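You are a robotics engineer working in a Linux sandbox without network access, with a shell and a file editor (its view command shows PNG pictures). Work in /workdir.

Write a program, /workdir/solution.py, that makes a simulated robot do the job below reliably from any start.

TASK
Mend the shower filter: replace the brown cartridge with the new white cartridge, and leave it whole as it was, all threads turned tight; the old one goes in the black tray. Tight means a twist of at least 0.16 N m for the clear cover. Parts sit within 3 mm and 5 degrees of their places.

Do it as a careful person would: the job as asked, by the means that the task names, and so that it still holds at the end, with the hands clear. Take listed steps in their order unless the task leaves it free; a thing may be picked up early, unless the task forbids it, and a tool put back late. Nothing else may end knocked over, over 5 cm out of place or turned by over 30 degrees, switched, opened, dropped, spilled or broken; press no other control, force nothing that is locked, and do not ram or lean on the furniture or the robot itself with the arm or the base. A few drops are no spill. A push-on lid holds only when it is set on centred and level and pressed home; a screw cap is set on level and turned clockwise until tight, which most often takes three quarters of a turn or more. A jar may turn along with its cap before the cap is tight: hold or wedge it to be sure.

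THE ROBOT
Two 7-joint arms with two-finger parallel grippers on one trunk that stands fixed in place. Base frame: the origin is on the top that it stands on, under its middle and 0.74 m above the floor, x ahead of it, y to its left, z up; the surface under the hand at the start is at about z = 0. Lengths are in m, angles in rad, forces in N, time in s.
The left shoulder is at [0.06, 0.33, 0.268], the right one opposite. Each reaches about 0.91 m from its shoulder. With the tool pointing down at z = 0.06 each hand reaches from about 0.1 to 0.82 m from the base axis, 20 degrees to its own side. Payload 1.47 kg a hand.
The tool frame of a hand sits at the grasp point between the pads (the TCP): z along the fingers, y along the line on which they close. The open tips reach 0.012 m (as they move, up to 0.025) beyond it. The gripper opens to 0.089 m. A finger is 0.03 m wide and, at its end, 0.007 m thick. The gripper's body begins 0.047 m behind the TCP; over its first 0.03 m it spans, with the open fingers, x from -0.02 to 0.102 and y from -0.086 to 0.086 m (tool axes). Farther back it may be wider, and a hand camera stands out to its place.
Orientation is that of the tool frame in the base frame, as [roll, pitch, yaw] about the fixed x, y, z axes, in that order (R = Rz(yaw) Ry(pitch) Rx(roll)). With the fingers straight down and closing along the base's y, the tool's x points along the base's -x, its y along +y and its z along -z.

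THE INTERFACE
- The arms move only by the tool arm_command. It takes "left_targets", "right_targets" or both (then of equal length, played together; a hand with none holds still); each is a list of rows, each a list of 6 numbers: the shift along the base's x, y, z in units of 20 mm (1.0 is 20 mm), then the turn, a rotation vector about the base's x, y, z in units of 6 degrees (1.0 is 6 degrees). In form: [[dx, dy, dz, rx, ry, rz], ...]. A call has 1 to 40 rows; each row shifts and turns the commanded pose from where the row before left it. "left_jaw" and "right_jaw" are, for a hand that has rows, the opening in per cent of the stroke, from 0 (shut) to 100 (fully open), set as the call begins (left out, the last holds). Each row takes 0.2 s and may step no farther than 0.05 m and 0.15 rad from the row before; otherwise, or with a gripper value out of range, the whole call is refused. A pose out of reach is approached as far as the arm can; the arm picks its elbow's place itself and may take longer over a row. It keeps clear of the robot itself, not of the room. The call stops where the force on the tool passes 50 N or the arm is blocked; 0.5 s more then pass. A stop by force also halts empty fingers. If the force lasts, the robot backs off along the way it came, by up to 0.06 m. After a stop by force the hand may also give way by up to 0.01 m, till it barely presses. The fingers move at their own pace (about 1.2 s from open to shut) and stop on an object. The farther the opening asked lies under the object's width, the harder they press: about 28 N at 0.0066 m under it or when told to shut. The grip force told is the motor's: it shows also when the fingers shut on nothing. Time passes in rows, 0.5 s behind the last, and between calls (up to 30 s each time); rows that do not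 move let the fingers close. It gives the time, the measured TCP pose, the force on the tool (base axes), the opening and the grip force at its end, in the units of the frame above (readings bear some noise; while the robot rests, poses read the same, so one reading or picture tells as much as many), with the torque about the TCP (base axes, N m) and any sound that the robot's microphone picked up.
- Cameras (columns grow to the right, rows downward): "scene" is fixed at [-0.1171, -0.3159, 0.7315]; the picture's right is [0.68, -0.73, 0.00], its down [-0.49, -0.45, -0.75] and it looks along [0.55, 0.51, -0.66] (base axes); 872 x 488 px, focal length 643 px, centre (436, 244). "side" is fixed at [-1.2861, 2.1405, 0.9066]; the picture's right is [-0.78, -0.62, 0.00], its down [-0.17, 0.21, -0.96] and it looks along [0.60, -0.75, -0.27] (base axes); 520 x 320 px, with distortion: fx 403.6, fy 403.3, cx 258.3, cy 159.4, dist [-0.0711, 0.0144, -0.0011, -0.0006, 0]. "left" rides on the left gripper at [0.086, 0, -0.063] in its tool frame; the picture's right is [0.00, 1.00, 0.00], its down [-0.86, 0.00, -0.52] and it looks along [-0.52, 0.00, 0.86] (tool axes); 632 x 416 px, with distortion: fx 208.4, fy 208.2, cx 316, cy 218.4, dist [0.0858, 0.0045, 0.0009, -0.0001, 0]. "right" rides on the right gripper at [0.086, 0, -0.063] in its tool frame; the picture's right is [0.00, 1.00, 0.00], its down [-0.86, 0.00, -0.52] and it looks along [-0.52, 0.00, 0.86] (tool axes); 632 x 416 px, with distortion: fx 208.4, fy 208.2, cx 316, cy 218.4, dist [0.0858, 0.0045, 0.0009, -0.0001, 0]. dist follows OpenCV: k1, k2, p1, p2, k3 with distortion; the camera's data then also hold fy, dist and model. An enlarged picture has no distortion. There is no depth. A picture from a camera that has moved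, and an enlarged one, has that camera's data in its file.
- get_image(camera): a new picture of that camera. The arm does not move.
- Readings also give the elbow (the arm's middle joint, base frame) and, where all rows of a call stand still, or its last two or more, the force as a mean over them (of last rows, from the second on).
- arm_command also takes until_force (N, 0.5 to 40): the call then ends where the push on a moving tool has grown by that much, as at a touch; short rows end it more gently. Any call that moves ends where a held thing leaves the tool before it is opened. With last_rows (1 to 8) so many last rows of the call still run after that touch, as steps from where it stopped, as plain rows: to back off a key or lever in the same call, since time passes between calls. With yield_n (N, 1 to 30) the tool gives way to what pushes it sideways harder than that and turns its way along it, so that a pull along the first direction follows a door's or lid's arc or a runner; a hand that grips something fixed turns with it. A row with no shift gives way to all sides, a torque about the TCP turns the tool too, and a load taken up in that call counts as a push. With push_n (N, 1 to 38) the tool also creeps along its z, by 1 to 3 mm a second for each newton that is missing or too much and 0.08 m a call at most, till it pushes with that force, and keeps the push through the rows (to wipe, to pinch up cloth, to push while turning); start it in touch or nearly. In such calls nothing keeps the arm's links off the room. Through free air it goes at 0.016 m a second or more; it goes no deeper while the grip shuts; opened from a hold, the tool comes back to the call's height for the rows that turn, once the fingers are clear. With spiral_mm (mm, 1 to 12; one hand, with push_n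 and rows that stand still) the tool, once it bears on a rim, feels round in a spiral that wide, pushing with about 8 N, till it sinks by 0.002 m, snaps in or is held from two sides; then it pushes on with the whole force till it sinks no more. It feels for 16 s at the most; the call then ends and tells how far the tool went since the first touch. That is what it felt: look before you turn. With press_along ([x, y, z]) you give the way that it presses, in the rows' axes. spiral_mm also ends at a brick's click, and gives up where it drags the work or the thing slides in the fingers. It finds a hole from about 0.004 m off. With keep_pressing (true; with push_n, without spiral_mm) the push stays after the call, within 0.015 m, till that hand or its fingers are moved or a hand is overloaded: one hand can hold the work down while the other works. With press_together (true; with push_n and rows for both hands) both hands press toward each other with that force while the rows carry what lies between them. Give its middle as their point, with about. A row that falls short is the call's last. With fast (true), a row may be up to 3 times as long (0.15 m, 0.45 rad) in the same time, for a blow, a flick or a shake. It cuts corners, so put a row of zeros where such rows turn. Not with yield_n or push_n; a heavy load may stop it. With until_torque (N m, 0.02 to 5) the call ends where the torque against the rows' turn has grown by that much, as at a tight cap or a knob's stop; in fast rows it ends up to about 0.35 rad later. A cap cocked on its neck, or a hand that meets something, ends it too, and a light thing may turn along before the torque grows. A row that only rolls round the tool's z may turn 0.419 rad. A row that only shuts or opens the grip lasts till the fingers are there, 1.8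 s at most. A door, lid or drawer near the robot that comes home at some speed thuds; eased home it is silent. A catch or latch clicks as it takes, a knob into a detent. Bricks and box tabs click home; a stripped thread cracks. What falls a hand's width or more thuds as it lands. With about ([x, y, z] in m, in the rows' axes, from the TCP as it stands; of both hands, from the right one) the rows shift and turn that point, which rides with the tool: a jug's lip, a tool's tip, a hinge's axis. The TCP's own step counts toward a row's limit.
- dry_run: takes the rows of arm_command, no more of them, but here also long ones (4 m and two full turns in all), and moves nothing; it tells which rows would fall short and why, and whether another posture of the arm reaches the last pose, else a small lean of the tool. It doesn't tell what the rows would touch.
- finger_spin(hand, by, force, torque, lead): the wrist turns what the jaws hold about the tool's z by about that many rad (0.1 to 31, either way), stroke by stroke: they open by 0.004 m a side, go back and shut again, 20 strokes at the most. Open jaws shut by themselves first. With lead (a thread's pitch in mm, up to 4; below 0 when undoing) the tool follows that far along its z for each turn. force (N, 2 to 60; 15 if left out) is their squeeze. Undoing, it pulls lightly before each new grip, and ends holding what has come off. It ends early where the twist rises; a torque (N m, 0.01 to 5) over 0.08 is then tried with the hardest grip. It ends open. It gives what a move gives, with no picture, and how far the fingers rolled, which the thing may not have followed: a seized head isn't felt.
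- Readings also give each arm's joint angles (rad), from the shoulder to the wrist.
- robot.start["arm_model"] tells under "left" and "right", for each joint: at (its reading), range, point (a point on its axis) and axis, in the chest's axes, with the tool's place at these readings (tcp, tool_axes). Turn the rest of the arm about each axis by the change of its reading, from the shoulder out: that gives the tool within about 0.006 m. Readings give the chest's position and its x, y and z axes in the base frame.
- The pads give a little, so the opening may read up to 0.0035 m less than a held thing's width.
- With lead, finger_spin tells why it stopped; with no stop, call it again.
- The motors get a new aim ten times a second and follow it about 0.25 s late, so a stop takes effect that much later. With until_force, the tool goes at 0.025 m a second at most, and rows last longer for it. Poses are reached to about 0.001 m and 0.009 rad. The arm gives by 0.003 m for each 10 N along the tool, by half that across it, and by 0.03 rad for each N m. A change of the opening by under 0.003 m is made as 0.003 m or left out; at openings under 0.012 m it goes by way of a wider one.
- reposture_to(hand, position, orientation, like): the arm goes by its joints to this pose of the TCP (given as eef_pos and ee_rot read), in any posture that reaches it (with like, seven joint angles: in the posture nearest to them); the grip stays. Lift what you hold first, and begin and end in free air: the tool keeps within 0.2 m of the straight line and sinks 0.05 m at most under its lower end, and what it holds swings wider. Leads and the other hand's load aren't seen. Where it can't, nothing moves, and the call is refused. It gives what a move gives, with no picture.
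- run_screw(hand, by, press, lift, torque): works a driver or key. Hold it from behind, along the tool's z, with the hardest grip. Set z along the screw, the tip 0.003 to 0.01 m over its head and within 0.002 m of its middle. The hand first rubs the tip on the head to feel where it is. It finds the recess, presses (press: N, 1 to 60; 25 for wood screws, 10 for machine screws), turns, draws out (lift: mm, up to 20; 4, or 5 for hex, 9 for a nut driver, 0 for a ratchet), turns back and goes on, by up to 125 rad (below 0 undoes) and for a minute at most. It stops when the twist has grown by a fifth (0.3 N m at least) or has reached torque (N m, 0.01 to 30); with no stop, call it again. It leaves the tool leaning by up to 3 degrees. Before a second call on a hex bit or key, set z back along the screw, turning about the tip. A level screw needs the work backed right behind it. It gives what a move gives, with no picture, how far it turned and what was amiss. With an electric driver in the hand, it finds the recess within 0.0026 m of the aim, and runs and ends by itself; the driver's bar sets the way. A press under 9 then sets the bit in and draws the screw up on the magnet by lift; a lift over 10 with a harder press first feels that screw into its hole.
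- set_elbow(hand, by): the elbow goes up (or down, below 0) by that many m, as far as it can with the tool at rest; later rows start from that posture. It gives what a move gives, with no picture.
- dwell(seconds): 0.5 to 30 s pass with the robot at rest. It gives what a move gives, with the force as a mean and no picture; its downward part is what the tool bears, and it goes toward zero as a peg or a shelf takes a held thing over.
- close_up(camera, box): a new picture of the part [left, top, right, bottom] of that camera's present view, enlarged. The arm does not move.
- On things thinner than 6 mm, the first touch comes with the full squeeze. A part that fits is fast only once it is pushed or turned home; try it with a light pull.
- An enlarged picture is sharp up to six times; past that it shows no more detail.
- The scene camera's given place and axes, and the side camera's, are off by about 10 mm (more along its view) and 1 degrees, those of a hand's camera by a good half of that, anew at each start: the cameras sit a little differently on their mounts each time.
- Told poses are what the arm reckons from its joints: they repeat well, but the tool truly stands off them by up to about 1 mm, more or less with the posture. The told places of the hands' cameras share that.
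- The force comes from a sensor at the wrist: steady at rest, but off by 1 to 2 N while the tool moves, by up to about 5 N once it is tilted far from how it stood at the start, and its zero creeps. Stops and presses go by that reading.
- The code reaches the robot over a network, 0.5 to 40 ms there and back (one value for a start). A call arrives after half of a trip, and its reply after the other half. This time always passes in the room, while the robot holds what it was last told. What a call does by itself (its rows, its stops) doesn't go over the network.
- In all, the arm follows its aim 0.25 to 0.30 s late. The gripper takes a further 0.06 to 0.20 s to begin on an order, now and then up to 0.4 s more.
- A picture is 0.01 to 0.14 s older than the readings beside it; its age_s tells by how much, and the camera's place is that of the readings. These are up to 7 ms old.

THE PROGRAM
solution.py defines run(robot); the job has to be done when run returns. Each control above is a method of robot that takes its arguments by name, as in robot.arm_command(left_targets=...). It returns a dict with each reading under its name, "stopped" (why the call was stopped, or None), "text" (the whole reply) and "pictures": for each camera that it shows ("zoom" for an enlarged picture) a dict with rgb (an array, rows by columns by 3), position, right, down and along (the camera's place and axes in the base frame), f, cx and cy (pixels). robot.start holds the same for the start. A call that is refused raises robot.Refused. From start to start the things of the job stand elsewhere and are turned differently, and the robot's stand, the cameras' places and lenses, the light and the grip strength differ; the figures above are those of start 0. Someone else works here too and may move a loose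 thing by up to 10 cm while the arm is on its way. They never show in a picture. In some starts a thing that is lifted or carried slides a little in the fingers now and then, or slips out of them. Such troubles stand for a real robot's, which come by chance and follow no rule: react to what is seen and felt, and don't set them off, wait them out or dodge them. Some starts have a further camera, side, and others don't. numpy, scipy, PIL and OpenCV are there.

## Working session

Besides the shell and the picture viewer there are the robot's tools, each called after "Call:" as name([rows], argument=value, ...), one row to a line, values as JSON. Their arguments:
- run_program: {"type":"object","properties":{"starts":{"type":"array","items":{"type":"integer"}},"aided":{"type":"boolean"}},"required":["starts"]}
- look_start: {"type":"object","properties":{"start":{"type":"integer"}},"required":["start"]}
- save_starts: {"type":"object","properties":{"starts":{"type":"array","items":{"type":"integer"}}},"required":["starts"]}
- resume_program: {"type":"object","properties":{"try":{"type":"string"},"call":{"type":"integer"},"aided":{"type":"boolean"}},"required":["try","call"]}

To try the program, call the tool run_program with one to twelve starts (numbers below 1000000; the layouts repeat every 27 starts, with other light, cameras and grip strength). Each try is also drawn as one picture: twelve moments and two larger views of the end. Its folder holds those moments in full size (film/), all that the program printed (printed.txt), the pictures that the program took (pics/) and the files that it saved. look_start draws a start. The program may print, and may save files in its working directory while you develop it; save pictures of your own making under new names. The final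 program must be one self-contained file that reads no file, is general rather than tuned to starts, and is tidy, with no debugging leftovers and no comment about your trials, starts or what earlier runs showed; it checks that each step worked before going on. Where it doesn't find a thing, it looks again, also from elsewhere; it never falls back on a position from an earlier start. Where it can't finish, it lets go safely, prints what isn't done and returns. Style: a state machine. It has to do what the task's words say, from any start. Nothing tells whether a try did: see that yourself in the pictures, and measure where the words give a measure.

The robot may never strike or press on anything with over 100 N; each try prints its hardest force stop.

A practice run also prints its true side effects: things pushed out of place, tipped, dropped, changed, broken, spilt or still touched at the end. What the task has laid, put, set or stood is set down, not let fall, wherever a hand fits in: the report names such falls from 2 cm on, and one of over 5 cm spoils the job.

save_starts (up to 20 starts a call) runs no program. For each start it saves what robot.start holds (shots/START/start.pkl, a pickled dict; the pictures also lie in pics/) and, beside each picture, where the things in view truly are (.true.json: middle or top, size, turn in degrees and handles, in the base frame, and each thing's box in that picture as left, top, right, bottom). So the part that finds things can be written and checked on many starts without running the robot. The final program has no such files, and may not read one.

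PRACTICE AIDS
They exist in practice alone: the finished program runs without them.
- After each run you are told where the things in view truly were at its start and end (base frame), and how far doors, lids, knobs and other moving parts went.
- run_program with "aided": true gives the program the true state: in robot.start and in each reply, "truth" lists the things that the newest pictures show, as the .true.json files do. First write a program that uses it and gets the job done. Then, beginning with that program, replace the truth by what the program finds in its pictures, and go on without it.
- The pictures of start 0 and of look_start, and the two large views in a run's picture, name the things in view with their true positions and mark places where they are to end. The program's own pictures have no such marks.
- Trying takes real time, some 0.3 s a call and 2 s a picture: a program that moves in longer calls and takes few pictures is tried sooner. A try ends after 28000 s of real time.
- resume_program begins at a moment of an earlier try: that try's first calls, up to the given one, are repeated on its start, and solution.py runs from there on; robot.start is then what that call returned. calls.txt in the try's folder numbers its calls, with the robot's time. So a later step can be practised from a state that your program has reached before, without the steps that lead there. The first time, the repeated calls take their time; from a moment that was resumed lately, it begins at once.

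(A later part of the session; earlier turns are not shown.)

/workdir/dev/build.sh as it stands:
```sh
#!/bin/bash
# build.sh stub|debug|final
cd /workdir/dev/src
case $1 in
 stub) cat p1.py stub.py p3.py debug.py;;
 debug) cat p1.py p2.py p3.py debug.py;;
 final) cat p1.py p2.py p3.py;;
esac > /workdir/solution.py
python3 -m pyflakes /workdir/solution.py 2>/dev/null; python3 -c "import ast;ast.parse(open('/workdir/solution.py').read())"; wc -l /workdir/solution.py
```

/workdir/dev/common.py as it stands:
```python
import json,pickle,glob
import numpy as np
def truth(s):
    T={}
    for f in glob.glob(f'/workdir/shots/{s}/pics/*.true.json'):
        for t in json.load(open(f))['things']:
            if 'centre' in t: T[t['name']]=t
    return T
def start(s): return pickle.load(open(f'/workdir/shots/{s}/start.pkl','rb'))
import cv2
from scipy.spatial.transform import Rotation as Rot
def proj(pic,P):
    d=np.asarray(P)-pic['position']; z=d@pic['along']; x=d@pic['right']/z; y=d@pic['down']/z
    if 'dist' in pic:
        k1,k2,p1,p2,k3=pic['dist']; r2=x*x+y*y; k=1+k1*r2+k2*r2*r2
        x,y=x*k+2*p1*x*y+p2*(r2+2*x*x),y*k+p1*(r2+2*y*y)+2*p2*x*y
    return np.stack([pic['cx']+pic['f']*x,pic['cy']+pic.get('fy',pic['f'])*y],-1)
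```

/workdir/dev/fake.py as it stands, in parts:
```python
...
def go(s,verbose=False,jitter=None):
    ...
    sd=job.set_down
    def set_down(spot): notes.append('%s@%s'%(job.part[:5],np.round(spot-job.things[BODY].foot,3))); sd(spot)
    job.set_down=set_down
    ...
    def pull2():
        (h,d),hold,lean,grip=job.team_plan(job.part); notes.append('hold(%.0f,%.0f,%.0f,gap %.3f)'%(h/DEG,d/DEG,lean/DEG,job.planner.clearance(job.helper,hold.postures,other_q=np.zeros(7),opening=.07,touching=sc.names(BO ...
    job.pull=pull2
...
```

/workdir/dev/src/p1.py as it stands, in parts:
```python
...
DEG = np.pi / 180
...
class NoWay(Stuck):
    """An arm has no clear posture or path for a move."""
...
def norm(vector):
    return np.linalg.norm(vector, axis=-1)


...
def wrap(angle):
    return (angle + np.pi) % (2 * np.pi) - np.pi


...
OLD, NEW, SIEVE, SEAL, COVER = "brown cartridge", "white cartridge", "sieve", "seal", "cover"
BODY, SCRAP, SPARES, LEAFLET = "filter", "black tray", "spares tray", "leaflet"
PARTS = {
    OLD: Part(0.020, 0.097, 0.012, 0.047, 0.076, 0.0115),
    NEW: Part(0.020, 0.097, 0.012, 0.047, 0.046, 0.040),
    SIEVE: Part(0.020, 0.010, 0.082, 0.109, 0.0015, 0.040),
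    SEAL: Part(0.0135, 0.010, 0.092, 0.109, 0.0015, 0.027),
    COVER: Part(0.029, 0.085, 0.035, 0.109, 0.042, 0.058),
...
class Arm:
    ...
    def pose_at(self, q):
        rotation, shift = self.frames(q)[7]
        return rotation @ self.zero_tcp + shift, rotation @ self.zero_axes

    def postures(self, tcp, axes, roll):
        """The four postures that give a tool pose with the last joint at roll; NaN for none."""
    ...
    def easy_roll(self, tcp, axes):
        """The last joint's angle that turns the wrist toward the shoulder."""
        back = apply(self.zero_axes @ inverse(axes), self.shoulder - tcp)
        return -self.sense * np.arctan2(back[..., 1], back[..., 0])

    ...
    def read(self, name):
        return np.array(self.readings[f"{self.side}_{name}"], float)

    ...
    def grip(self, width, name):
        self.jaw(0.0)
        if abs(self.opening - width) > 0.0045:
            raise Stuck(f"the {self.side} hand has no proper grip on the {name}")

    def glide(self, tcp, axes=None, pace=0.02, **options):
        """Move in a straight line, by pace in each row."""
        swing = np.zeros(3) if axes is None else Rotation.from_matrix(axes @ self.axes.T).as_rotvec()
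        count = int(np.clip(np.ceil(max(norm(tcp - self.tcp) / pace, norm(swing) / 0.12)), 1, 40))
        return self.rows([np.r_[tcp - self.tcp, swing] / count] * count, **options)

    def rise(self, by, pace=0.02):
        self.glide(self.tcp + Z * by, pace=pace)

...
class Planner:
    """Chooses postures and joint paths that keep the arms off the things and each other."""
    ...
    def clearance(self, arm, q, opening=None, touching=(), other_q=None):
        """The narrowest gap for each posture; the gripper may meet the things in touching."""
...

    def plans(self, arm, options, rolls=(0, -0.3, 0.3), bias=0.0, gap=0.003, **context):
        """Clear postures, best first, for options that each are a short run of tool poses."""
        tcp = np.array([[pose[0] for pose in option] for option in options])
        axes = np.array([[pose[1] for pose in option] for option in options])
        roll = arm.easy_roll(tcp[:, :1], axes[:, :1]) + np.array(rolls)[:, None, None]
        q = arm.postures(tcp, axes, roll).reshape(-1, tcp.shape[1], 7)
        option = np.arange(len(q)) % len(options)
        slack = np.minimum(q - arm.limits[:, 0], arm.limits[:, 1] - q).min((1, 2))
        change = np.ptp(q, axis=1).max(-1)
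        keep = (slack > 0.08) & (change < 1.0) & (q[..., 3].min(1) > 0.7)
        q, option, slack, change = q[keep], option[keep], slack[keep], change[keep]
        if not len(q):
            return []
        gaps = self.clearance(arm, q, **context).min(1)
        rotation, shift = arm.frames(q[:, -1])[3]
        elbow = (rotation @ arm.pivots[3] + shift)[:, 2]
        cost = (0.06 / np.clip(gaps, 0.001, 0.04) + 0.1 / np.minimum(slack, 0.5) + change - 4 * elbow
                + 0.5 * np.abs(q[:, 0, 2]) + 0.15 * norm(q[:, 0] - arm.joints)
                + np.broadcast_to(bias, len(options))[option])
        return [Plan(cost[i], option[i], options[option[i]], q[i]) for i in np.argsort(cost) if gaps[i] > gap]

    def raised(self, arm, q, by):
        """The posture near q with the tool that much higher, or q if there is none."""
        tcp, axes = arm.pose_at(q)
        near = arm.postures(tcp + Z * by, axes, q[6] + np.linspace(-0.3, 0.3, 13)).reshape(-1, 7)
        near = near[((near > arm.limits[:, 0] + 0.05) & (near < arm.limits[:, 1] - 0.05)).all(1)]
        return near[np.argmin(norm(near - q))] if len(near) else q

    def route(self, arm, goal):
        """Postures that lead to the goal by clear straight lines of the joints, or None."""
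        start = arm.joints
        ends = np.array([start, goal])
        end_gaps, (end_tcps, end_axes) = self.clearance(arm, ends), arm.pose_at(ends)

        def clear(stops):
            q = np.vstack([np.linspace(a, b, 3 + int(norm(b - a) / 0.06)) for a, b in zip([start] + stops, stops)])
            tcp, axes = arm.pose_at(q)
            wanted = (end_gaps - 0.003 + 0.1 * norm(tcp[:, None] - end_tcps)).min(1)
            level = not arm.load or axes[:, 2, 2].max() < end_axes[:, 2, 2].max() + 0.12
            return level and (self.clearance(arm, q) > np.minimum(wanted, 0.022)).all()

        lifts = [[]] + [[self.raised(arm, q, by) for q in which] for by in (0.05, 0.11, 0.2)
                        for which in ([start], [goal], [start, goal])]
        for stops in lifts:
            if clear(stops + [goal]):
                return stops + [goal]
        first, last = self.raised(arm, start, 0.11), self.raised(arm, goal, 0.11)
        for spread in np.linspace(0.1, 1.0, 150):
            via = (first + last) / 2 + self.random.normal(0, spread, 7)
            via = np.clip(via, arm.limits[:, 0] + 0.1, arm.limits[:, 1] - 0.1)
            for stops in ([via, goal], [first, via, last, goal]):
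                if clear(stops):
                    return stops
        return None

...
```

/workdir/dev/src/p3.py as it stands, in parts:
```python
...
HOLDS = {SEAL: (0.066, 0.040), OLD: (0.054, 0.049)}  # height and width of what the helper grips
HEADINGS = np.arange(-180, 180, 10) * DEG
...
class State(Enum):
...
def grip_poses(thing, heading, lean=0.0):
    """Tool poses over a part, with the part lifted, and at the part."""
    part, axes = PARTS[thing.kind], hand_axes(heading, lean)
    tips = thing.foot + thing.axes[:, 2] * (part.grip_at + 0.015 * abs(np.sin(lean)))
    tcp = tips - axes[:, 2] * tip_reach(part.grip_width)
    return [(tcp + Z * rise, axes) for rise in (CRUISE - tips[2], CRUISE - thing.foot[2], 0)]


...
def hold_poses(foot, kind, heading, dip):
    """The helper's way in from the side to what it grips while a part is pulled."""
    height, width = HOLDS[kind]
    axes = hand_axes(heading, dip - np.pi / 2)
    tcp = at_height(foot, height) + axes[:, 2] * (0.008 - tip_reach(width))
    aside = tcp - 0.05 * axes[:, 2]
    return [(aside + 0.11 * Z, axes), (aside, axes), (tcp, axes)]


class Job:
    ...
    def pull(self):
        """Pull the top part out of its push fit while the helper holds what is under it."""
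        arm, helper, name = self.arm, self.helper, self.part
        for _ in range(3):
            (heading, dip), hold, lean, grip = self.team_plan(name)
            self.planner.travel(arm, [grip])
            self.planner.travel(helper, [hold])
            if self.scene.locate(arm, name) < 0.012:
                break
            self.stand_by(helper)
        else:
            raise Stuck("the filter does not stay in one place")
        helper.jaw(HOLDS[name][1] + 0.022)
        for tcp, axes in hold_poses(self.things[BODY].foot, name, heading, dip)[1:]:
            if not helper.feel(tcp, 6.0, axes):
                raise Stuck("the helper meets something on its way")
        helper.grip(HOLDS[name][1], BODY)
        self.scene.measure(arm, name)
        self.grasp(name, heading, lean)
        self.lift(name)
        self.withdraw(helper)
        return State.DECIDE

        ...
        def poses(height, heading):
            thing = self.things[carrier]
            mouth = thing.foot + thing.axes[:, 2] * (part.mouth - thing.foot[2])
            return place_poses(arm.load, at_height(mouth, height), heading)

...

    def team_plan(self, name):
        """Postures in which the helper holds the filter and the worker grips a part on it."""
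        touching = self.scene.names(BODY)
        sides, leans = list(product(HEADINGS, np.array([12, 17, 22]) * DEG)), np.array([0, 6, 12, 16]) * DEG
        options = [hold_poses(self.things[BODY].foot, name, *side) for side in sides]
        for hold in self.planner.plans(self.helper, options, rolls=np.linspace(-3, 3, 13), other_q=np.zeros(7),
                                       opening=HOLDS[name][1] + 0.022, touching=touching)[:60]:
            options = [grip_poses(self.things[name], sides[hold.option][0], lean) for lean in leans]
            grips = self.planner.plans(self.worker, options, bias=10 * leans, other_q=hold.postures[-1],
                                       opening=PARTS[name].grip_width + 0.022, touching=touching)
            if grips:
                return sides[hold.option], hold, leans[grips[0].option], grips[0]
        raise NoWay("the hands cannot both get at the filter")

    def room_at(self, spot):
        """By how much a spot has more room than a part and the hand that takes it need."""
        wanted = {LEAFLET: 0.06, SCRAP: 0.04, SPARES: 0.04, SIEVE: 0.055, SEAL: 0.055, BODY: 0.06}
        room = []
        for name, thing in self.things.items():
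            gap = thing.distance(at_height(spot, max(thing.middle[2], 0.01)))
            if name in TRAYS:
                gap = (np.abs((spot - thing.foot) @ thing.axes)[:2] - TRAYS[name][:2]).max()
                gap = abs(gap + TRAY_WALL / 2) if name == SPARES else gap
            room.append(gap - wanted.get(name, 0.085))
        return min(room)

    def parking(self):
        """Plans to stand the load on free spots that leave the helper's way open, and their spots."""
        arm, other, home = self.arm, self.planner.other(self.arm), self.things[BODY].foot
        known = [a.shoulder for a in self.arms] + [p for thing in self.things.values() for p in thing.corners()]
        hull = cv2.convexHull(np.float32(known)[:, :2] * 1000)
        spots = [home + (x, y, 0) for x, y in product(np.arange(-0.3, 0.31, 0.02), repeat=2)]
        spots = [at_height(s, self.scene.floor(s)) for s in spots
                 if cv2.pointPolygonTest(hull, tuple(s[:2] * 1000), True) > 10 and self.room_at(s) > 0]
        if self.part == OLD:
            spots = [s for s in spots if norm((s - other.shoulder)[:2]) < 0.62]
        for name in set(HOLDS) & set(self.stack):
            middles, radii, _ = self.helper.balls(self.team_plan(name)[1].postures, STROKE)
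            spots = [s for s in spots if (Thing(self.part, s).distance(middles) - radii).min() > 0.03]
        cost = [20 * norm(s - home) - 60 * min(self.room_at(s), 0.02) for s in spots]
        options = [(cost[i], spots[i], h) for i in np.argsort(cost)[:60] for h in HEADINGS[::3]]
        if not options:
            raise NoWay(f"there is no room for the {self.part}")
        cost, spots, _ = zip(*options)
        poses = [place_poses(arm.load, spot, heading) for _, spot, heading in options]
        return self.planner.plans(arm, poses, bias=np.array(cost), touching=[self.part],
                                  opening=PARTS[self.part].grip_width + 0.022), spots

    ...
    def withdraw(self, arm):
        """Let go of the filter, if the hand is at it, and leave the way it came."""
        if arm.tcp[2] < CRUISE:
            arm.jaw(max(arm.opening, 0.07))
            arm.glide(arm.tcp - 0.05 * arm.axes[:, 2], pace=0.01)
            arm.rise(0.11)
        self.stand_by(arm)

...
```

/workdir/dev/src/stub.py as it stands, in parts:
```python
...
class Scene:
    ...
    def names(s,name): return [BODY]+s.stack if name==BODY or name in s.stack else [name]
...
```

```bash
cd /workdir/dev; cat > t1.py <<'E'
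from fake import *
job=go(int(sys.argv[1])); a=job.worker; P=job.planner
print({k:t.foot for k,t in job.things.items()}); print(a.limits.T)
opts=[grip_poses(job.things[NEW],h) for h in HEADINGS]
pl=P.plans(a,opts,opening=.062,touching=[NEW]); print(len(pl))
for o in opts[::6]:
    tcp=np.array([p[0] for p in o]); R=np.array([p[1] for p in o])
    q=a.postures(tcp,R,a.easy_roll(tcp,R)); print(q[:,-1]); print(P.clearance(a,np.nan_to_num(q),opening=.062,touching=[NEW]))
    break
E
OMP_NUM_THREADS=1 python3 t1.py 2
```

```text
2 left 12s 34 0 sweep 5.4 cover@[-0.12  0.02  0.  ] hold(-100,22,16,gap 0.041) seal@[ 0.   -0.16  0.  ] sieve@[-0.18 -0.08  0.  ] hold(-100,22,16,gap 0.037) brown@[-0.138 -0.196  0.005] 
    pick: the left arm has no clear way | pick: the left arm has no clear way | pick: the left arm has no clear way | pick: the left arm has no clear way | pick: the left arm has no clear way | Not done: the white cartridge is not fitted; the sieve is not fitted; the seal is not fitted; the cover is not fitted; the cover is not tightened. | 
{'filter': array([0.35 , 0.137, 0.   ]), 'white cartridge': array([0.241, 0.279, 0.005]), 'black tray': array([ 0.212, -0.059,  0.   ]), 'spares tray': array([0.271, 0.324, 0.   ]), 'leaflet': array([0.537, 0.023, 0.   ]), 'cover': array([0.23 , 0.157, 0.   ]), 'seal': array([ 0.35 , -0.023,  0.   ]), 'sieve': array([0.17 , 0.057, 0.   ]), 'brown cartridge': array([ 0.212, -0.059,  0.005])}
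[[-3.054 -2.025 -3.054 -0.052 -3.054 -1.658 -3.054]
 [ 3.054  2.059  3.054  3.159  3.054  3.107  3.054]]
0
[[ 0.275 -0.889 -0.     3.192 -0.     0.838  0.275]
 [-2.867  0.889  3.141  3.192 -0.     0.838  0.275]
 [-2.865 -3.132 -0.002  3.192 -3.141 -3.081  0.275]
 [ 0.276  3.132  3.139  3.192 -3.141 -3.081  0.275]]
[[ 0.063  0.07   0.013]
 [ 0.063  0.07   0.014]
 [-0.037  0.001 -0.083]
 [-0.037  0.001 -0.083]]
```

```bash
cd /workdir/dev; python3 - <<'E'
s=open('src/p1.py').read()
s=s.replace("rolls=(0, -0.3, 0.3), bias","rolls=np.arange(-180, 180, 30) * DEG, bias")
s=s.replace("+ 0.5 * np.abs(q[:, 0, 2]) +","+ 0.5 * np.abs(q[:, 0, 2]) + 0.3 * np.abs(q[:, 0, 4]) +")
open('src/p1.py','w').write(s)
s=open('src/p3.py').read()
s=s.replace("rolls=np.linspace(-3, 3, 13), other_q","other_q")
open('src/p3.py','w').write(s)
E
python3 - <<'E'
import sys; sys.path.insert(0,'/workdir/dev')
from common import *
for s in range(27):
    T=truth(s); st=start(s); o=[]
    for n in('shower filter body','white cartridge','black tray'):
        if n in T: o.append([round(float(np.linalg.norm(np.array(T[n]['centre'][:2])-[0.06,y])),2) for y in(.33,-.33)])
    print(s,o,end=' | ')
E
(OMP_NUM_THREADS=1 python3 fake.py $(seq 0 13) > f1.txt 2>&1 & OMP_NUM_THREADS=1 python3 fake.py $(seq 14 26) > f2.txt 2>&1; wait); echo; cat f1.txt f2.txt | sed 's/  */ /g' | cut -c1-260
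```

```text
0 [[0.35, 0.59], [0.23, 0.7], [0.49, 0.39]] | 1 [[0.64, 0.55], [0.68, 0.42], [0.45, 0.6]] | 2 [[0.35, 0.55], [0.19, 0.64], [0.42, 0.31]] | 3 [[0.27, 0.48], [0.19, 0.62], [0.46, 0.31]] | 4 [[0.32, 0.5], [0.2, 0.62], [0.47, 0.28]] | 5 [[0.32, 0.4], [0.27, 0.57], [0.5, 0.33]] | 6 [[0.34, 0.49], [0.19, 0.62], [0.45, 0.32]] | 7 [[0.28, 0.56], [0.22, 0.7], [0.46, 0.34]] | 8 [[0.35, 0.61], [0.23, 0.7], [0.45, 0.35]] | 9 [[0.25, 0.48], [0.23, 0.7], [0.46, 0.36]] | 10 [[0.55, 0.59], [0.62, 0.45], [0.45, 0.73]] | 11 [[0.29, 0.56], [0.23, 0.7], [0.49, 0.37]] | 12 [[0.4, 0.59], [0.23, 0.68], [0.49, 0.39]] | 13 [[0.41, 0.54], [0.26, 0.6], [0.48, 0.35]] | 14 [[0.33, 0.44], [0.26, 0.6], [0.48, 0.3]] | 15 [[0.25, 0.5], [0.24, 0.68], [0.42, 0.33]] | 16 [[0.25, 0.47], [0.22, 0.66], [0.49, 0.37]] | 17 [[0.38, 0.58], [0.23, 0.65], [0.46, 0.37]] | 18 [[0.32, 0.5], [0.24, 0.71], [0.48, 0.38]] | 19 [[0.34, 0.53], [0.23, 0.65], [0.48, 0.39]] | 20 [[0.41, 0.56], [0.23, 0.68], [0.46, 0.36]] | 21 [[0.29, 0.51], [0.23, 0.68], [0.44, 0.33]] | 22 [[0.28, 0.46], [0.19, 0.63], [0.43, 0.29]] | 23 [[0.5, 0.61], [0.58, 0.48], [0.43, 0.78]] | 24 [[0.27, 0.48], [0.18, 0.62], [0.41, 0.32]] | 25 [[0.27, 0.48], [0.23, 0.67], [0.44, 0.35]] | 26 [[0.26, 0.47], [0.2, 0.63], [0.5, 0.32]] | 
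0 left 25s 32 0 sweep 5.4 cover@[-0.1 -0.08 0. ] hold(-60,22,16,gap 0.033) seal@[-0.24 -0.04 0. ] sieve@[-0.1 0.04 0. ] hold(-60,22,16,gap 0.031) brown@[-0.024 -0.234 0.005] 
 fit: the left arm has no clear way | fit: the left arm has no clear way | fit: the left arm has no clear way | fit: the left arm has no clear way | fit: the left arm has no clear way | finish: the left arm has no clear way | Not done: the seal is not fitted; 
1 right 9s 32 0 sweep 5.4 cover@[-0.12 0.04 0. ] hold(70,22,16,gap 0.048) seal@[0. 0.12 0. ] sieve@[-0.2 0.14 0. ] hold(60,22,16,gap 0.037) brown@[-0.092 0.198 0.005] 
2 left 30s 30 0 sweep 5.4 cover@[-0.2 -0.06 0. ] hold(-130,22,16,gap 0.026) seal@[ 0. -0.16 0. ] sieve@[ 0.02 -0.26 0. ] hold(-90,22,16,gap 0.033) brown@[-0.138 -0.196 0.005] 
 fit: the left arm has no clear way | fit: the left arm has no clear way | fit: the left arm has no clear way | fit: the left arm has no clear way | fit: the left arm has no clear way | finish: the left arm has no clear way | Not done: the white cartridge is n
3 left 34s 33 0 sweep 5.4 cover@[-0.12 -0.02 0. ] hold(-50,22,16,gap 0.045) seal@[ 0.12 -0.08 0. ] sieve@[0.14 0.02 0. ] hold(-50,22,16,gap 0.035) 
 park: the left arm has no clear way | park: the left arm has no clear way | park: the left arm has no clear way | discard: the left arm has no clear way | discard: the left arm has no clear way | discard: the left arm has no clear way | discard: the left arm 
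4 left 28s 34 0 sweep 5.4 cover@[-0.1 -0.08 0. ] hold(-60,22,16,gap 0.033) seal@[-0.18 0.04 0. ] sieve@[ 0.06 -0.14 0. ] hold(-60,22,16,gap 0.031) brown@[-0.061 -0.217 0.005] 
 fit: the left arm has no clear way | fit: the left arm has no clear way | fit: the left arm has no clear way | fit: the left arm has no clear way | fit: the left arm has no clear way | finish: the left arm has no clear way | Not done: the white cartridge is n
5 left 39s 38 0 sweep 5.4 cover@[-0.04 -0.12 0. ] hold(-10,22,16,gap 0.045) seal@[-0.08 0.1 0. ] sieve@[ 0.2 -0.02 0. ] hold(-10,22,16,gap 0.038) brown@[ 0.109 -0.151 0.005] seal@[ 0.12 -0.02 0. ] 
 fit: the left arm has no clear way | fit: the left arm has no clear way | fit: the left arm has no clear way | fit: the left arm has no clear way | fit: the left arm has no clear way | Not done: the seal is not fitted; the cover is not fitted; the cover is no
6 left 23s 29 0 sweep 5.4 cover@[-0.12 -0.04 0. ] hold(-60,22,16,gap 0.043) seal@[ 0.08 -0.24 0. ] sieve@[ 0. -0.28 0. ] hold(-60,22,16,gap 0.035) brown@[-0.051 -0.167 0.005] 
 fit: the left arm has no clear way | fit: the left arm has no clear way | fit: the left arm has no clear way | fit: the left arm has no clear way | fit: the left arm has no clear way | finish: the left arm has no clear way | Not done: the white cartridge is n
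7 left 22s 27 0 sweep 5.4 cover@[-0.1 -0.08 0. ] hold(-50,22,16,gap 0.049) seal@[ 0.08 -0.12 0. ] sieve@[ 0.12 -0.04 0. ] hold(-40,22,16,gap 0.028) 
 discard: the left arm has no clear way | discard: the left arm has no clear way | discard: the left arm has no clear way | discard: the left arm has no clear way | discard: the left arm has no clear way | finish: the left arm has no clear way | Not done: the 
8 left 34s 38 0 sweep 5.4 cover@[-0.24 -0.16 0. ] hold(-110,22,16,gap 0.034) seal@[-0.14 -0.02 0. ] sieve@[-0.12 -0.1 0. ] hold(-160,22,16,gap 0.031) hold(-160,22,16,gap 0.031) brown@[-0.105 -0.241 0.005] 
 pull: the right arm has no clear way | Done: the cartridge is replaced and the cover tightened with 0.30 N m. | 
9 left 27s 18 0 sweep 5.4 cover@[-0.06 -0.12 0. ] hold(-30,22,16,gap 0.045) 
 park: the left arm has no clear way | park: the left arm has no clear way | park: the left arm has no clear way | park: the left arm has no clear way | park: the left arm has no clear way | finish: the left arm has no clear way | Not done: the white cartridge
10 right 17s 32 0 sweep 5.4 cover@[-0.12 0.04 0. ] hold(60,22,16,gap 0.044) seal@[-0.16 0.16 0. ] sieve@[-0.18 0.26 0. ] hold(60,22,16,gap 0.035) brown@[-0.28 0.3 0. ] 
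 discard: the left arm has no clear way | discard: the left arm has no clear way | discard: the left arm has no clear way | discard: the left arm has no clear way | discard: the left arm has no clear way | finish: the left arm has no clear way | Not done: the 
11 left 32s 40 0 sweep 5.4 cover@[-0.18 -0.1 0. ] hold(-120,22,16,gap 0.039) seal@[ 0.1 -0.12 0. ] sieve@[ 0. -0.12 0. ] hold(-120,22,16,gap 0.030) brown@[ 0.034 -0.252 0.005] 
12 left 0s 6 0 
 loosen: there is no room to turn the cover | loosen: there is no room to turn the cover | loosen: there is no room to turn the cover | loosen: there is no room to turn the cover | loosen: there is no room to turn the cover | Not done: the white cartridge is n
13 left 0s 6 0 
 loosen: there is no room to turn the cover | loosen: there is no room to turn the cover | loosen: there is no room to turn the cover | loosen: there is no room to turn the cover | loosen: there is no room to turn the cover | Not done: the white cartridge is n
14 left 13s 34 0 sweep 5.4 cover@[-0.12 0.02 0. ] hold(-30,22,16,gap 0.036) seal@[ 0.12 -0.02 0. ] sieve@[ 0.16 -0.1 0. ] hold(-30,22,16,gap 0.026) brown@[ 0.01 -0.161 0.005] 
15 left 27s 17 0 sweep 5.4 cover@[-0.1 -0.08 0. ] hold(-30,22,16,gap 0.037) 
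 park: the left arm has no clear way | park: the left arm has no clear way | park: the left arm has no clear way | park: the left arm has no clear way | park: the left arm has no clear way | finish: the left arm has no clear way | Not done: the white cartridge
16 left 26s 17 0 sweep 5.4 cover@[-0.06 -0.12 0. ] hold(-30,22,16,gap 0.045) 
 park: the left arm has no clear way | park: the left arm has no clear way | park: the left arm has no clear way | park: the left arm has no clear way | park: the left arm has no clear way | finish: the left arm has no clear way | Not done: the white cartridge
17 left 47s 38 0 sweep 5.4 cover@[ 0.04 -0.12 0. ] hold(-160,17,12,gap 0.037) seal@[-0.14 0. 0. ] sieve@[-0.14 -0.08 0. ] hold(-160,22,16,gap 0.035) brown@[-0.087 -0.211 0.005] 
18 left 38s 35 0 sweep 5.4 cover@[0.1 0.08 0. ] hold(-50,22,16,gap 0.028) seal@[-0.12 0.04 0. ] sieve@[-0.1 -0.08 0. ] hold(-120,22,16,gap 0.030) hold(-120,22,16,gap 0.030) brown@[ 0.05 -0.176 0.005] 
 pull: the right arm has no clear way | fit: the left arm has no clear way | fit: the left arm has no clear way | fit: the left arm has no clear way | fit: the left arm has no clear way | fit: the left arm has no clear way | finish: the left arm has no clear w
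19 left 32s 38 0 sweep 5.4 cover@[ 0.12 -0.02 0. ] hold(-120,22,16,gap 0.033) seal@[-0.14 -0.02 0. ] sieve@[-0.16 -0.1 0. ] hold(-130,22,16,gap 0.031) hold(-130,22,16,gap 0.031) brown@[ 0.02 -0.18 0.005] 
 pull: the right arm has no clear way | Done: the cartridge is replaced and the cover tightened with 0.30 N m. | 
20 left 0s 6 0 
 loosen: there is no room to turn the cover | loosen: there is no room to turn the cover | loosen: there is no room to turn the cover | loosen: there is no room to turn the cover | loosen: there is no room to turn the cover | Not done: the white cartridge is n
21 left 13s 36 0 sweep 5.4 cover@[-0.1 -0.08 0. ] hold(-40,22,16,gap 0.047) seal@[ 0.12 -0.08 0. ] sieve@[0.12 0.04 0. ] hold(-40,22,16,gap 0.030) brown@[-0.011 -0.194 0.005] 
22 left 28s 19 0 sweep 5.4 cover@[-0.08 -0.08 0. ] hold(-40,22,16,gap 0.034) 
 park: the left arm has no clear way | park: the left arm has no clear way | park: the left arm has no clear way | park: the left arm has no clear way | park: the left arm has no clear way | finish: the left arm has no clear way | Not done: the white cartridge
23 right 8s 49 0 sweep 5.4 cover@[-0.12 0.04 0. ] hold(50,22,16,gap 0.050) seal@[-0.14 0.16 0. ] sieve@[-0.2 0.22 0. ] hold(50,22,16,gap 0.038) brown@[0.06 0.1 0. ] brown@[-0.012 0.226 0.005] 
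24 left 27s 17 0 sweep 5.4 cover@[-0.12 -0.04 0. ] hold(-50,22,16,gap 0.031) 
 park: the left arm has no clear way | park: the left arm has no clear way | park: the left arm has no clear way | park: the left arm has no clear way | park: the left arm has no clear way | finish: the left arm has no clear way | Not done: the white cartridge
25 left 28s 17 0 sweep 5.4 cover@[-0.08 -0.1 0. ] hold(-30,22,16,gap 0.046) 
 park: the left arm has no clear way | park: the left arm has no clear way | park: the left arm has no clear way | park: the left arm has no clear way | park: the left arm has no clear way | finish: the left arm has no clear way | Not done: the white cartridge
26 left 26s 19 0 sweep 5.4 cover@[-0.06 -0.14 0. ] hold(-40,22,16,gap 0.038) 
 park: the left arm has no clear way | park: the left arm has no clear way | park: the left arm has no clear way | park: the left arm has no clear way | park: the left arm has no clear way | finish: the left arm has no clear way | Not done: the white cartridge
```

```bash
cd /workdir/dev; cat > t1.py <<'E'
from fake import *
tr=Planner.travel; cnt=[0]
def travel(self,arm,plans):
    try: return tr(self,arm,plans)
    except NoWay:
        print('FAIL',arm.side,len(plans),'from',arm.joints,arm.tcp,self.clearance(arm,arm.joints[None]))
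        for p in plans[:2]:
            q=np.linspace(arm.joints,p.postures[0],9); print(' to',p.postures[0],p.poses[0][0],'\n   ',self.clearance(arm,q),arm.pose_at(q)[1][:,2,2])
        raise SystemExit
Planner.travel=travel
for s in sys.argv[1:]:
    try: go(int(s))
    except SystemExit: pass
E
OMP_NUM_THREADS=1 python3 t1.py 0 2 7 9 8 10
```

```text
(no output)
```

```bash
cd /workdir/dev; sed -i 's/^tr=Planner.travel/import functools; print=functools.partial(print,file=sys.stderr)\ntr=Planner.travel/' t1.py; OMP_NUM_THREADS=1 python3 t1.py 0 2 7 9 8 10
```

```text
FAIL left 442 from [-0.308 -0.883  0.968  2.597 -2.406 -1.249  1.206] [0.131 0.132 0.176] [0.031]
 to [ 0.472 -0.344  0.     2.541  0.     0.944  1.17 ] [0.372 0.171 0.177] 
    [0.031 0.093 0.12  0.139 0.149 0.162 0.13  0.105 0.032] [-1.    -0.899 -0.675 -0.469 -0.397 -0.494 -0.704 -0.912 -1.   ]
 to [ 0.472 -0.343  0.     2.541  0.     0.944  1.345] [0.372 0.171 0.177] 
    [0.031 0.093 0.12  0.139 0.149 0.162 0.13  0.104 0.032] [-1.    -0.899 -0.675 -0.469 -0.397 -0.494 -0.704 -0.912 -1.   ]
FAIL left 442 from [ 1.128 -0.563 -0.553  2.503  2.83  -1.15  -0.269] [0.241 0.278 0.22 ] [0.046]
 to [ 0.586 -0.405 -0.     2.461 -0.     1.086 -0.287] [0.35  0.138 0.22 ] 
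    [0.046 0.113 0.037 0.026 0.066 0.082 0.108 0.123 0.103] [-1.    -0.907 -0.698 -0.501 -0.424 -0.507 -0.705 -0.91  -1.   ]
 to [ 0.586 -0.405 -0.     2.461 -0.     1.086 -0.112] [0.35  0.138 0.22 ] 
    [0.046 0.113 0.037 0.026 0.066 0.082 0.108 0.123 0.103] [-1.    -0.907 -0.698 -0.501 -0.424 -0.507 -0.705 -0.91  -1.   ]
FAIL left 199 from [-0.213 -0.475  0.477  2.342 -2.745 -1.004 -0.634] [0.295 0.18  0.255] [0.059]
 to [1.04  0.214 0.031 1.667 0.    1.54  0.024] [ 0.285 -0.081  0.254] 
    [0.059 0.16  0.179 0.177 0.165 0.113 0.086 0.146 0.139] [-0.961 -0.751 -0.484 -0.316 -0.333 -0.519 -0.769 -0.95  -0.961]
 to [ 1.269  0.215 -0.199  1.671  0.     1.536 -0.153] [ 0.283 -0.082  0.254] 
    [0.059 0.162 0.182 0.179 0.163 0.11  0.086 0.147 0.139] [-0.961 -0.746 -0.476 -0.313 -0.336 -0.523 -0.767 -0.942 -0.961]
FAIL left 2557 from [ 1.454 -0.443 -0.181  2.6    2.766 -0.807  0.996] [0.198 0.134 0.18 ] [0.032]
 to [ 0.922 -0.551 -0.553  2.646 -0.     1.001  1.489] [0.329 0.177 0.18 ] 
    [0.032 0.092 0.106 0.148 0.158 0.158 0.16  0.135 0.1  ] [-0.961 -0.839 -0.69  -0.576 -0.539 -0.591 -0.713 -0.856 -0.961]
 to [ 0.837 -0.57  -0.531  2.659 -0.     1.028  1.431] [0.329 0.197 0.18 ] 
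    [0.032 0.092 0.108 0.152 0.156 0.156 0.158 0.136 0.108] [-0.961 -0.837 -0.687 -0.571 -0.535 -0.589 -0.713 -0.857 -0.961]
FAIL right 1 from [-0.507 -0.551  0.     2.11   0.     1.583  1.064] [ 0.33 -0.48  0.38] [0.17]
 to [ 1.187  0.183  0.151  2.268 -1.783  0.929  2.395] [0.329 0.162 0.188] 
    [ 0.17   0.193  0.203  0.203  0.203  0.095  0.041 -0.002  0.026] [-1.    -0.973 -0.898 -0.788 -0.662 -0.541 -0.444 -0.386 -0.375]
FAIL left 280 from [ 0.919 -0.587 -0.553  2.424  2.83  -1.248  2.291] [0.251 0.325 0.251] [0.06]
 to [ 1.814 -0.679 -1.333  2.002 -0.671  1.378  2.266] [0.508 0.252 0.251] 
    [0.06  0.059 0.058 0.057 0.056 0.055 0.054 0.053 0.052] [-1.    -0.877 -0.593 -0.317 -0.203 -0.314 -0.59  -0.876 -1.   ]
 to [ 1.814 -0.679 -1.333  2.002 -0.67   1.378  2.441] [0.508 0.252 0.251] 
    [0.06  0.059 0.058 0.057 0.056 0.055 0.054 0.053 0.052] [-1.    -0.877 -0.593 -0.317 -0.203 -0.314 -0.59  -0.876 -1.   ]
```

```bash
cd /workdir/dev; python3 - <<'E'
s=open('src/p1.py').read()
s=s.replace('''        q = arm.postures(tcp, axes, roll).reshape(-1, tcp.shape[1], 7)
''','''        q = arm.postures(tcp, axes, roll)
        first, twin = q[..., :1, :], q[[1, 0, 3, 2]]
        q = np.where((norm(twin - first) < norm(q - first))[..., None], twin, q).reshape(-1, tcp.shape[1], 7)
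''')
s=s.replace('''            tcp, axes = arm.pose_at(q)
            wanted = (end_gaps - 0.003 + 0.1 * norm(tcp[:, None] - end_tcps)).min(1)
            level = not arm.load or axes[:, 2, 2].max() < end_axes[:, 2, 2].max() + 0.12
            return level and (''','''            wanted = (end_gaps - 0.003 + 0.1 * norm(arm.pose_at(q)[0][:, None] - end_tcps)).min(1)
            return (''')
s=s.replace("end_gaps, (end_tcps, end_axes) = self.clearance(arm, ends), arm.pose_at(ends)","end_gaps, end_tcps = self.clearance(arm, ends), arm.pose_at(ends)[0]")
s=s.replace("0.3 * np.abs(q[:, 0, 4])","0.8 * np.abs(q[:, 0, 4])")
open('src/p1.py','w').write(s)
s=open('src/p3.py').read()
a=s.index("    def team_plan"); b=s.index("    def room_at")
s=s[:a]+'''    def team_plans(self, name):
        """Ways, best first, in which the helper holds the filter and the worker grips a part on it."""
        home, touching, teams = self.things[BODY].foot, self.scene.names(BODY), []
        sides, leans = list(product(HEADINGS, np.array([12, 17, 22]) * DEG)), np.array([0, 6, 11, 16]) * DEG
        over_tray = np.arctan2(*(self.things[SCRAP].foot - home)[1::-1])
        holds = self.planner.plans(self.helper, [hold_poses(home, name, *side) for side in sides],
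                                   bias=[abs(wrap(heading - over_tray)) + 5 * dip for heading, dip in sides],
                                   other_q=np.zeros(7), opening=HOLDS[name][1] + 0.022, touching=touching)
        for hold in holds[:30]:
            options = [grip_poses(self.things[name], sides[hold.option][0], lean) for lean in leans]
            grips = self.planner.plans(self.worker, options, bias=10 * leans, other_q=hold.postures[[0, 2, 2]],
                                       opening=PARTS[name].grip_width + 0.022, touching=touching)
            teams += [(sides[hold.option], hold, leans[grip.option], grip) for grip in grips[:1]]
        if not teams:
            raise NoWay("the hands cannot both get at the filter")
        return sorted(teams, key=lambda team: team[1].cost + team[3].cost)

'''+s[b:]
s=s.replace('''            (heading, dip), hold, lean, grip = self.team_plan(name)
''','''            teams = self.team_plans(name)
            (heading, dip), hold, lean, grip = teams[3 * self.setbacks[State.PULL, name] % len(teams)]
''')
s=s.replace("self.team_plan(name)[1]","self.team_plans(name)[0][1]")
s=s.replace("    return [(aside + 0.11 * Z, axes), (aside","    return [(aside + 0.1 * Z - 0.04 * axes[:, 2], axes), (aside")
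s=s.replace("            arm.rise(0.11)\n","            arm.glide(arm.tcp + 0.1 * Z - 0.04 * arm.axes[:, 2])\n")
open('src/p3.py','w').write(s)
s=open('fake.py').read()
s=s.replace("job.team_plan(job.part)","job.team_plans(job.part)[0]").replace("'hold(%.0f,%.0f,%.0f,gap %.3f)'%(h/DEG,d/DEG,lean/DEG,","'H(%.0f,%.0f,%.0f,q5 %.1f,%.3f)'%(h/DEG,d/DEG,lean/DEG,grip.postures[0,4],").replace("'%s@%s'%(job.part[:5],np.round(spot-job.things[BODY].foot,3))","'%s@%d,%d'%(job.part[:3],*np.round(100*(spot-job.things[BODY].foot))[:2])").replace("[:400]","[:120]")
open('fake.py','w').write(s)
E
cat > fakeall.sh <<'E'
cd /workdir/dev; (OMP_NUM_THREADS=1 python3 fake.py $(seq 0 13) > f1.txt 2>&1 & OMP_NUM_THREADS=1 python3 fake.py $(seq 14 26) > f2.txt 2>&1; wait); cat f1.txt f2.txt | sed 's/  */ /g' | cut -c1-200
E
bash fakeall.sh
```

```text
0 left 18s 38 0 sweep 5.4 cov@-10,-8 H(-60,12,6,q5 0.0,0.030) sea@-10,4 sie@-22,-14 H(-60,12,6,q5 0.0,0.017) bro@-2,-23 
1 right 12s 32 0 sweep 5.4 cov@-12,4 H(70,12,6,q5 -0.0,0.030) sea@-20,14 sie@-18,30 H(70,12,6,q5 -0.0,0.017) bro@-9,20 
2 left 20s 38 0 sweep 5.4 cov@-14,-4 H(-90,12,6,q5 -0.0,0.030) sea@10,18 sie@2,-24 H(-90,12,6,q5 -0.0,0.017) bro@-14,-20 
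3 left 17s 39 0 sweep 5.4 cov@-12,-2 H(-50,17,11,q5 0.7,0.034) sea@12,-2 sie@-10,-16 H(-50,17,11,q5 0.7,0.022) bro@4,-20 
4 left 18s 41 0 sweep 5.4 cov@-12,-4 H(-70,12,6,q5 -0.0,0.029) sea@10,-24 sie@6,-18 H(-70,12,6,q5 -0.0,0.017) bro@-6,-22 
5 left 17s 31 0 sweep 5.4 cov@-6,-12 H(-20,12,6,q5 0.0,0.024) sea@12,2 sie@20,-2 H(-20,17,11,q5 0.0,0.026) bro@11,-15 
6 left 19s 44 0 sweep 5.4 cov@-12,-4 H(-60,12,6,q5 0.0,0.030) sea@0,-28 sie@-20,-18 H(-60,17,11,q5 0.0,0.027) bro@-5,-17 
7 left 18s 39 0 sweep 5.4 cov@-10,-8 H(-50,12,6,q5 0.0,0.030) sea@12,-4 sie@12,4 H(-50,12,6,q5 0.0,0.017) bro@-2,-25 
8 left 18s 31 0 sweep 5.4 cov@-14,-4 H(-90,12,6,q5 0.0,0.026) sea@-6,-14 sie@4,-26 H(-90,12,6,q5 0.0,0.017) bro@-11,-24 
9 left 17s 38 0 sweep 5.4 cov@-6,-12 H(-40,12,6,q5 -0.0,0.022) sea@12,4 sie@16,-4 H(-30,17,11,q5 -0.6,0.028) bro@10,-19 
10 right 12s 45 0 sweep 5.4 cov@-12,4 H(60,12,6,q5 -0.0,0.030) sea@-16,16 sie@-18,26 H(60,17,11,q5 -0.0,0.027) bro@-28,30 bro@-2,23 
11 left 16s 38 0 sweep 5.4 cov@-10,-8 H(-60,12,6,q5 -0.0,0.030) sea@12,-4 sie@10,4 H(-50,12,6,q5 -0.0,0.018) bro@3,-25 
12 left 22s 39 0 sweep 5.4 cov@8,24 H(-160,12,6,q5 -0.0,0.030) sea@-12,4 sie@-12,-10 H(-160,12,6,q5 0.6,0.017) bro@-7,-21 
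13 left 18s 44 0 sweep 5.4 cov@-12,-2 H(-70,17,11,q5 -0.0,0.024) sea@-24,-10 sie@-26,0 H(-70,17,11,q5 -0.0,0.019) bro@-8,-17 
14 left 17s 31 0 sweep 5.4 cov@-12,2 H(-30,17,11,q5 0.0,0.023) sea@14,-2 sie@12,6 H(-30,17,11,q5 0.0,0.018) bro@1,-16 
15 left 16s 37 0 sweep 5.4 cov@-10,-8 H(-50,12,6,q5 0.6,0.030) sea@12,-2 sie@18,4 H(-40,12,6,q5 0.6,0.017) bro@1,-20 
16 left 18s 35 0 sweep 5.4 cov@-6,-12 H(-30,12,6,q5 -0.0,0.030) sea@12,2 sie@18,-2 H(-30,12,6,q5 -0.0,0.017) bro@12,-20 
17 left 18s 39 0 sweep 5.4 cov@-12,-4 H(-70,12,6,q5 -0.0,0.028) sea@-24,-10 sie@4,-18 H(-70,12,6,q5 -0.0,0.017) bro@-9,-21 
18 left 20s 41 0 sweep 5.4 cov@10,8 H(-70,17,11,q5 0.0,0.018) sea@-12,-4 sie@-12,-14 H(-130,17,11,q5 0.0,0.027) bro@5,-18 
19 left 19s 40 0 sweep 5.4 cov@12,4 H(-70,17,11,q5 0.0,0.018) sea@-10,-8 sie@-12,0 H(-120,22,16,q5 0.0,0.022) bro@2,-18 
20 left 19s 46 0 sweep 5.4 cov@-12,-4 H(-70,12,6,q5 -0.0,0.025) sea@6,-18 sie@-24,-10 H(-70,17,11,q5 -0.0,0.025) bro@-10,-18 
21 left 18s 37 0 sweep 5.4 cov@-10,-8 H(-40,12,6,q5 0.6,0.030) sea@12,-2 sie@12,6 H(-40,12,6,q5 0.6,0.017) bro@-1,-19 
22 left 18s 43 0 sweep 5.4 cov@14,6 H(-50,12,6,q5 0.6,0.022) sea@-12,0 sie@14,-6 H(-50,12,6,q5 -0.6,0.016) bro@-1,-18 
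23 right 11s 42 0 sweep 5.4 cov@-12,4 H(60,12,6,q5 0.0,0.029) sea@-14,16 sie@-20,22 H(60,17,11,q5 0.0,0.027) bro@6,10 bro@-1,23 
24 left 18s 51 0 sweep 5.4 cov@14,2 H(-70,17,11,q5 -0.0,0.018) sea@-12,2 sie@12,-12 H(-130,22,16,q5 -0.0,0.016) bro@-1,-17 
25 left 17s 33 0 sweep 5.4 cov@-8,-10 H(-30,12,6,q5 -0.0,0.030) sea@12,4 sie@18,-2 H(-30,12,6,q5 -0.0,0.017) bro@4,-17 
26 left 17s 41 0 sweep 5.4 cov@-6,-14 H(-40,12,6,q5 0.0,0.030) sea@12,-2 sie@16,4 H(-40,12,6,q5 0.0,0.017) bro@9,-23 
```

```bash
cd /workdir/dev; ./build.sh stub
```

```text
1157 /workdir/solution.py
```

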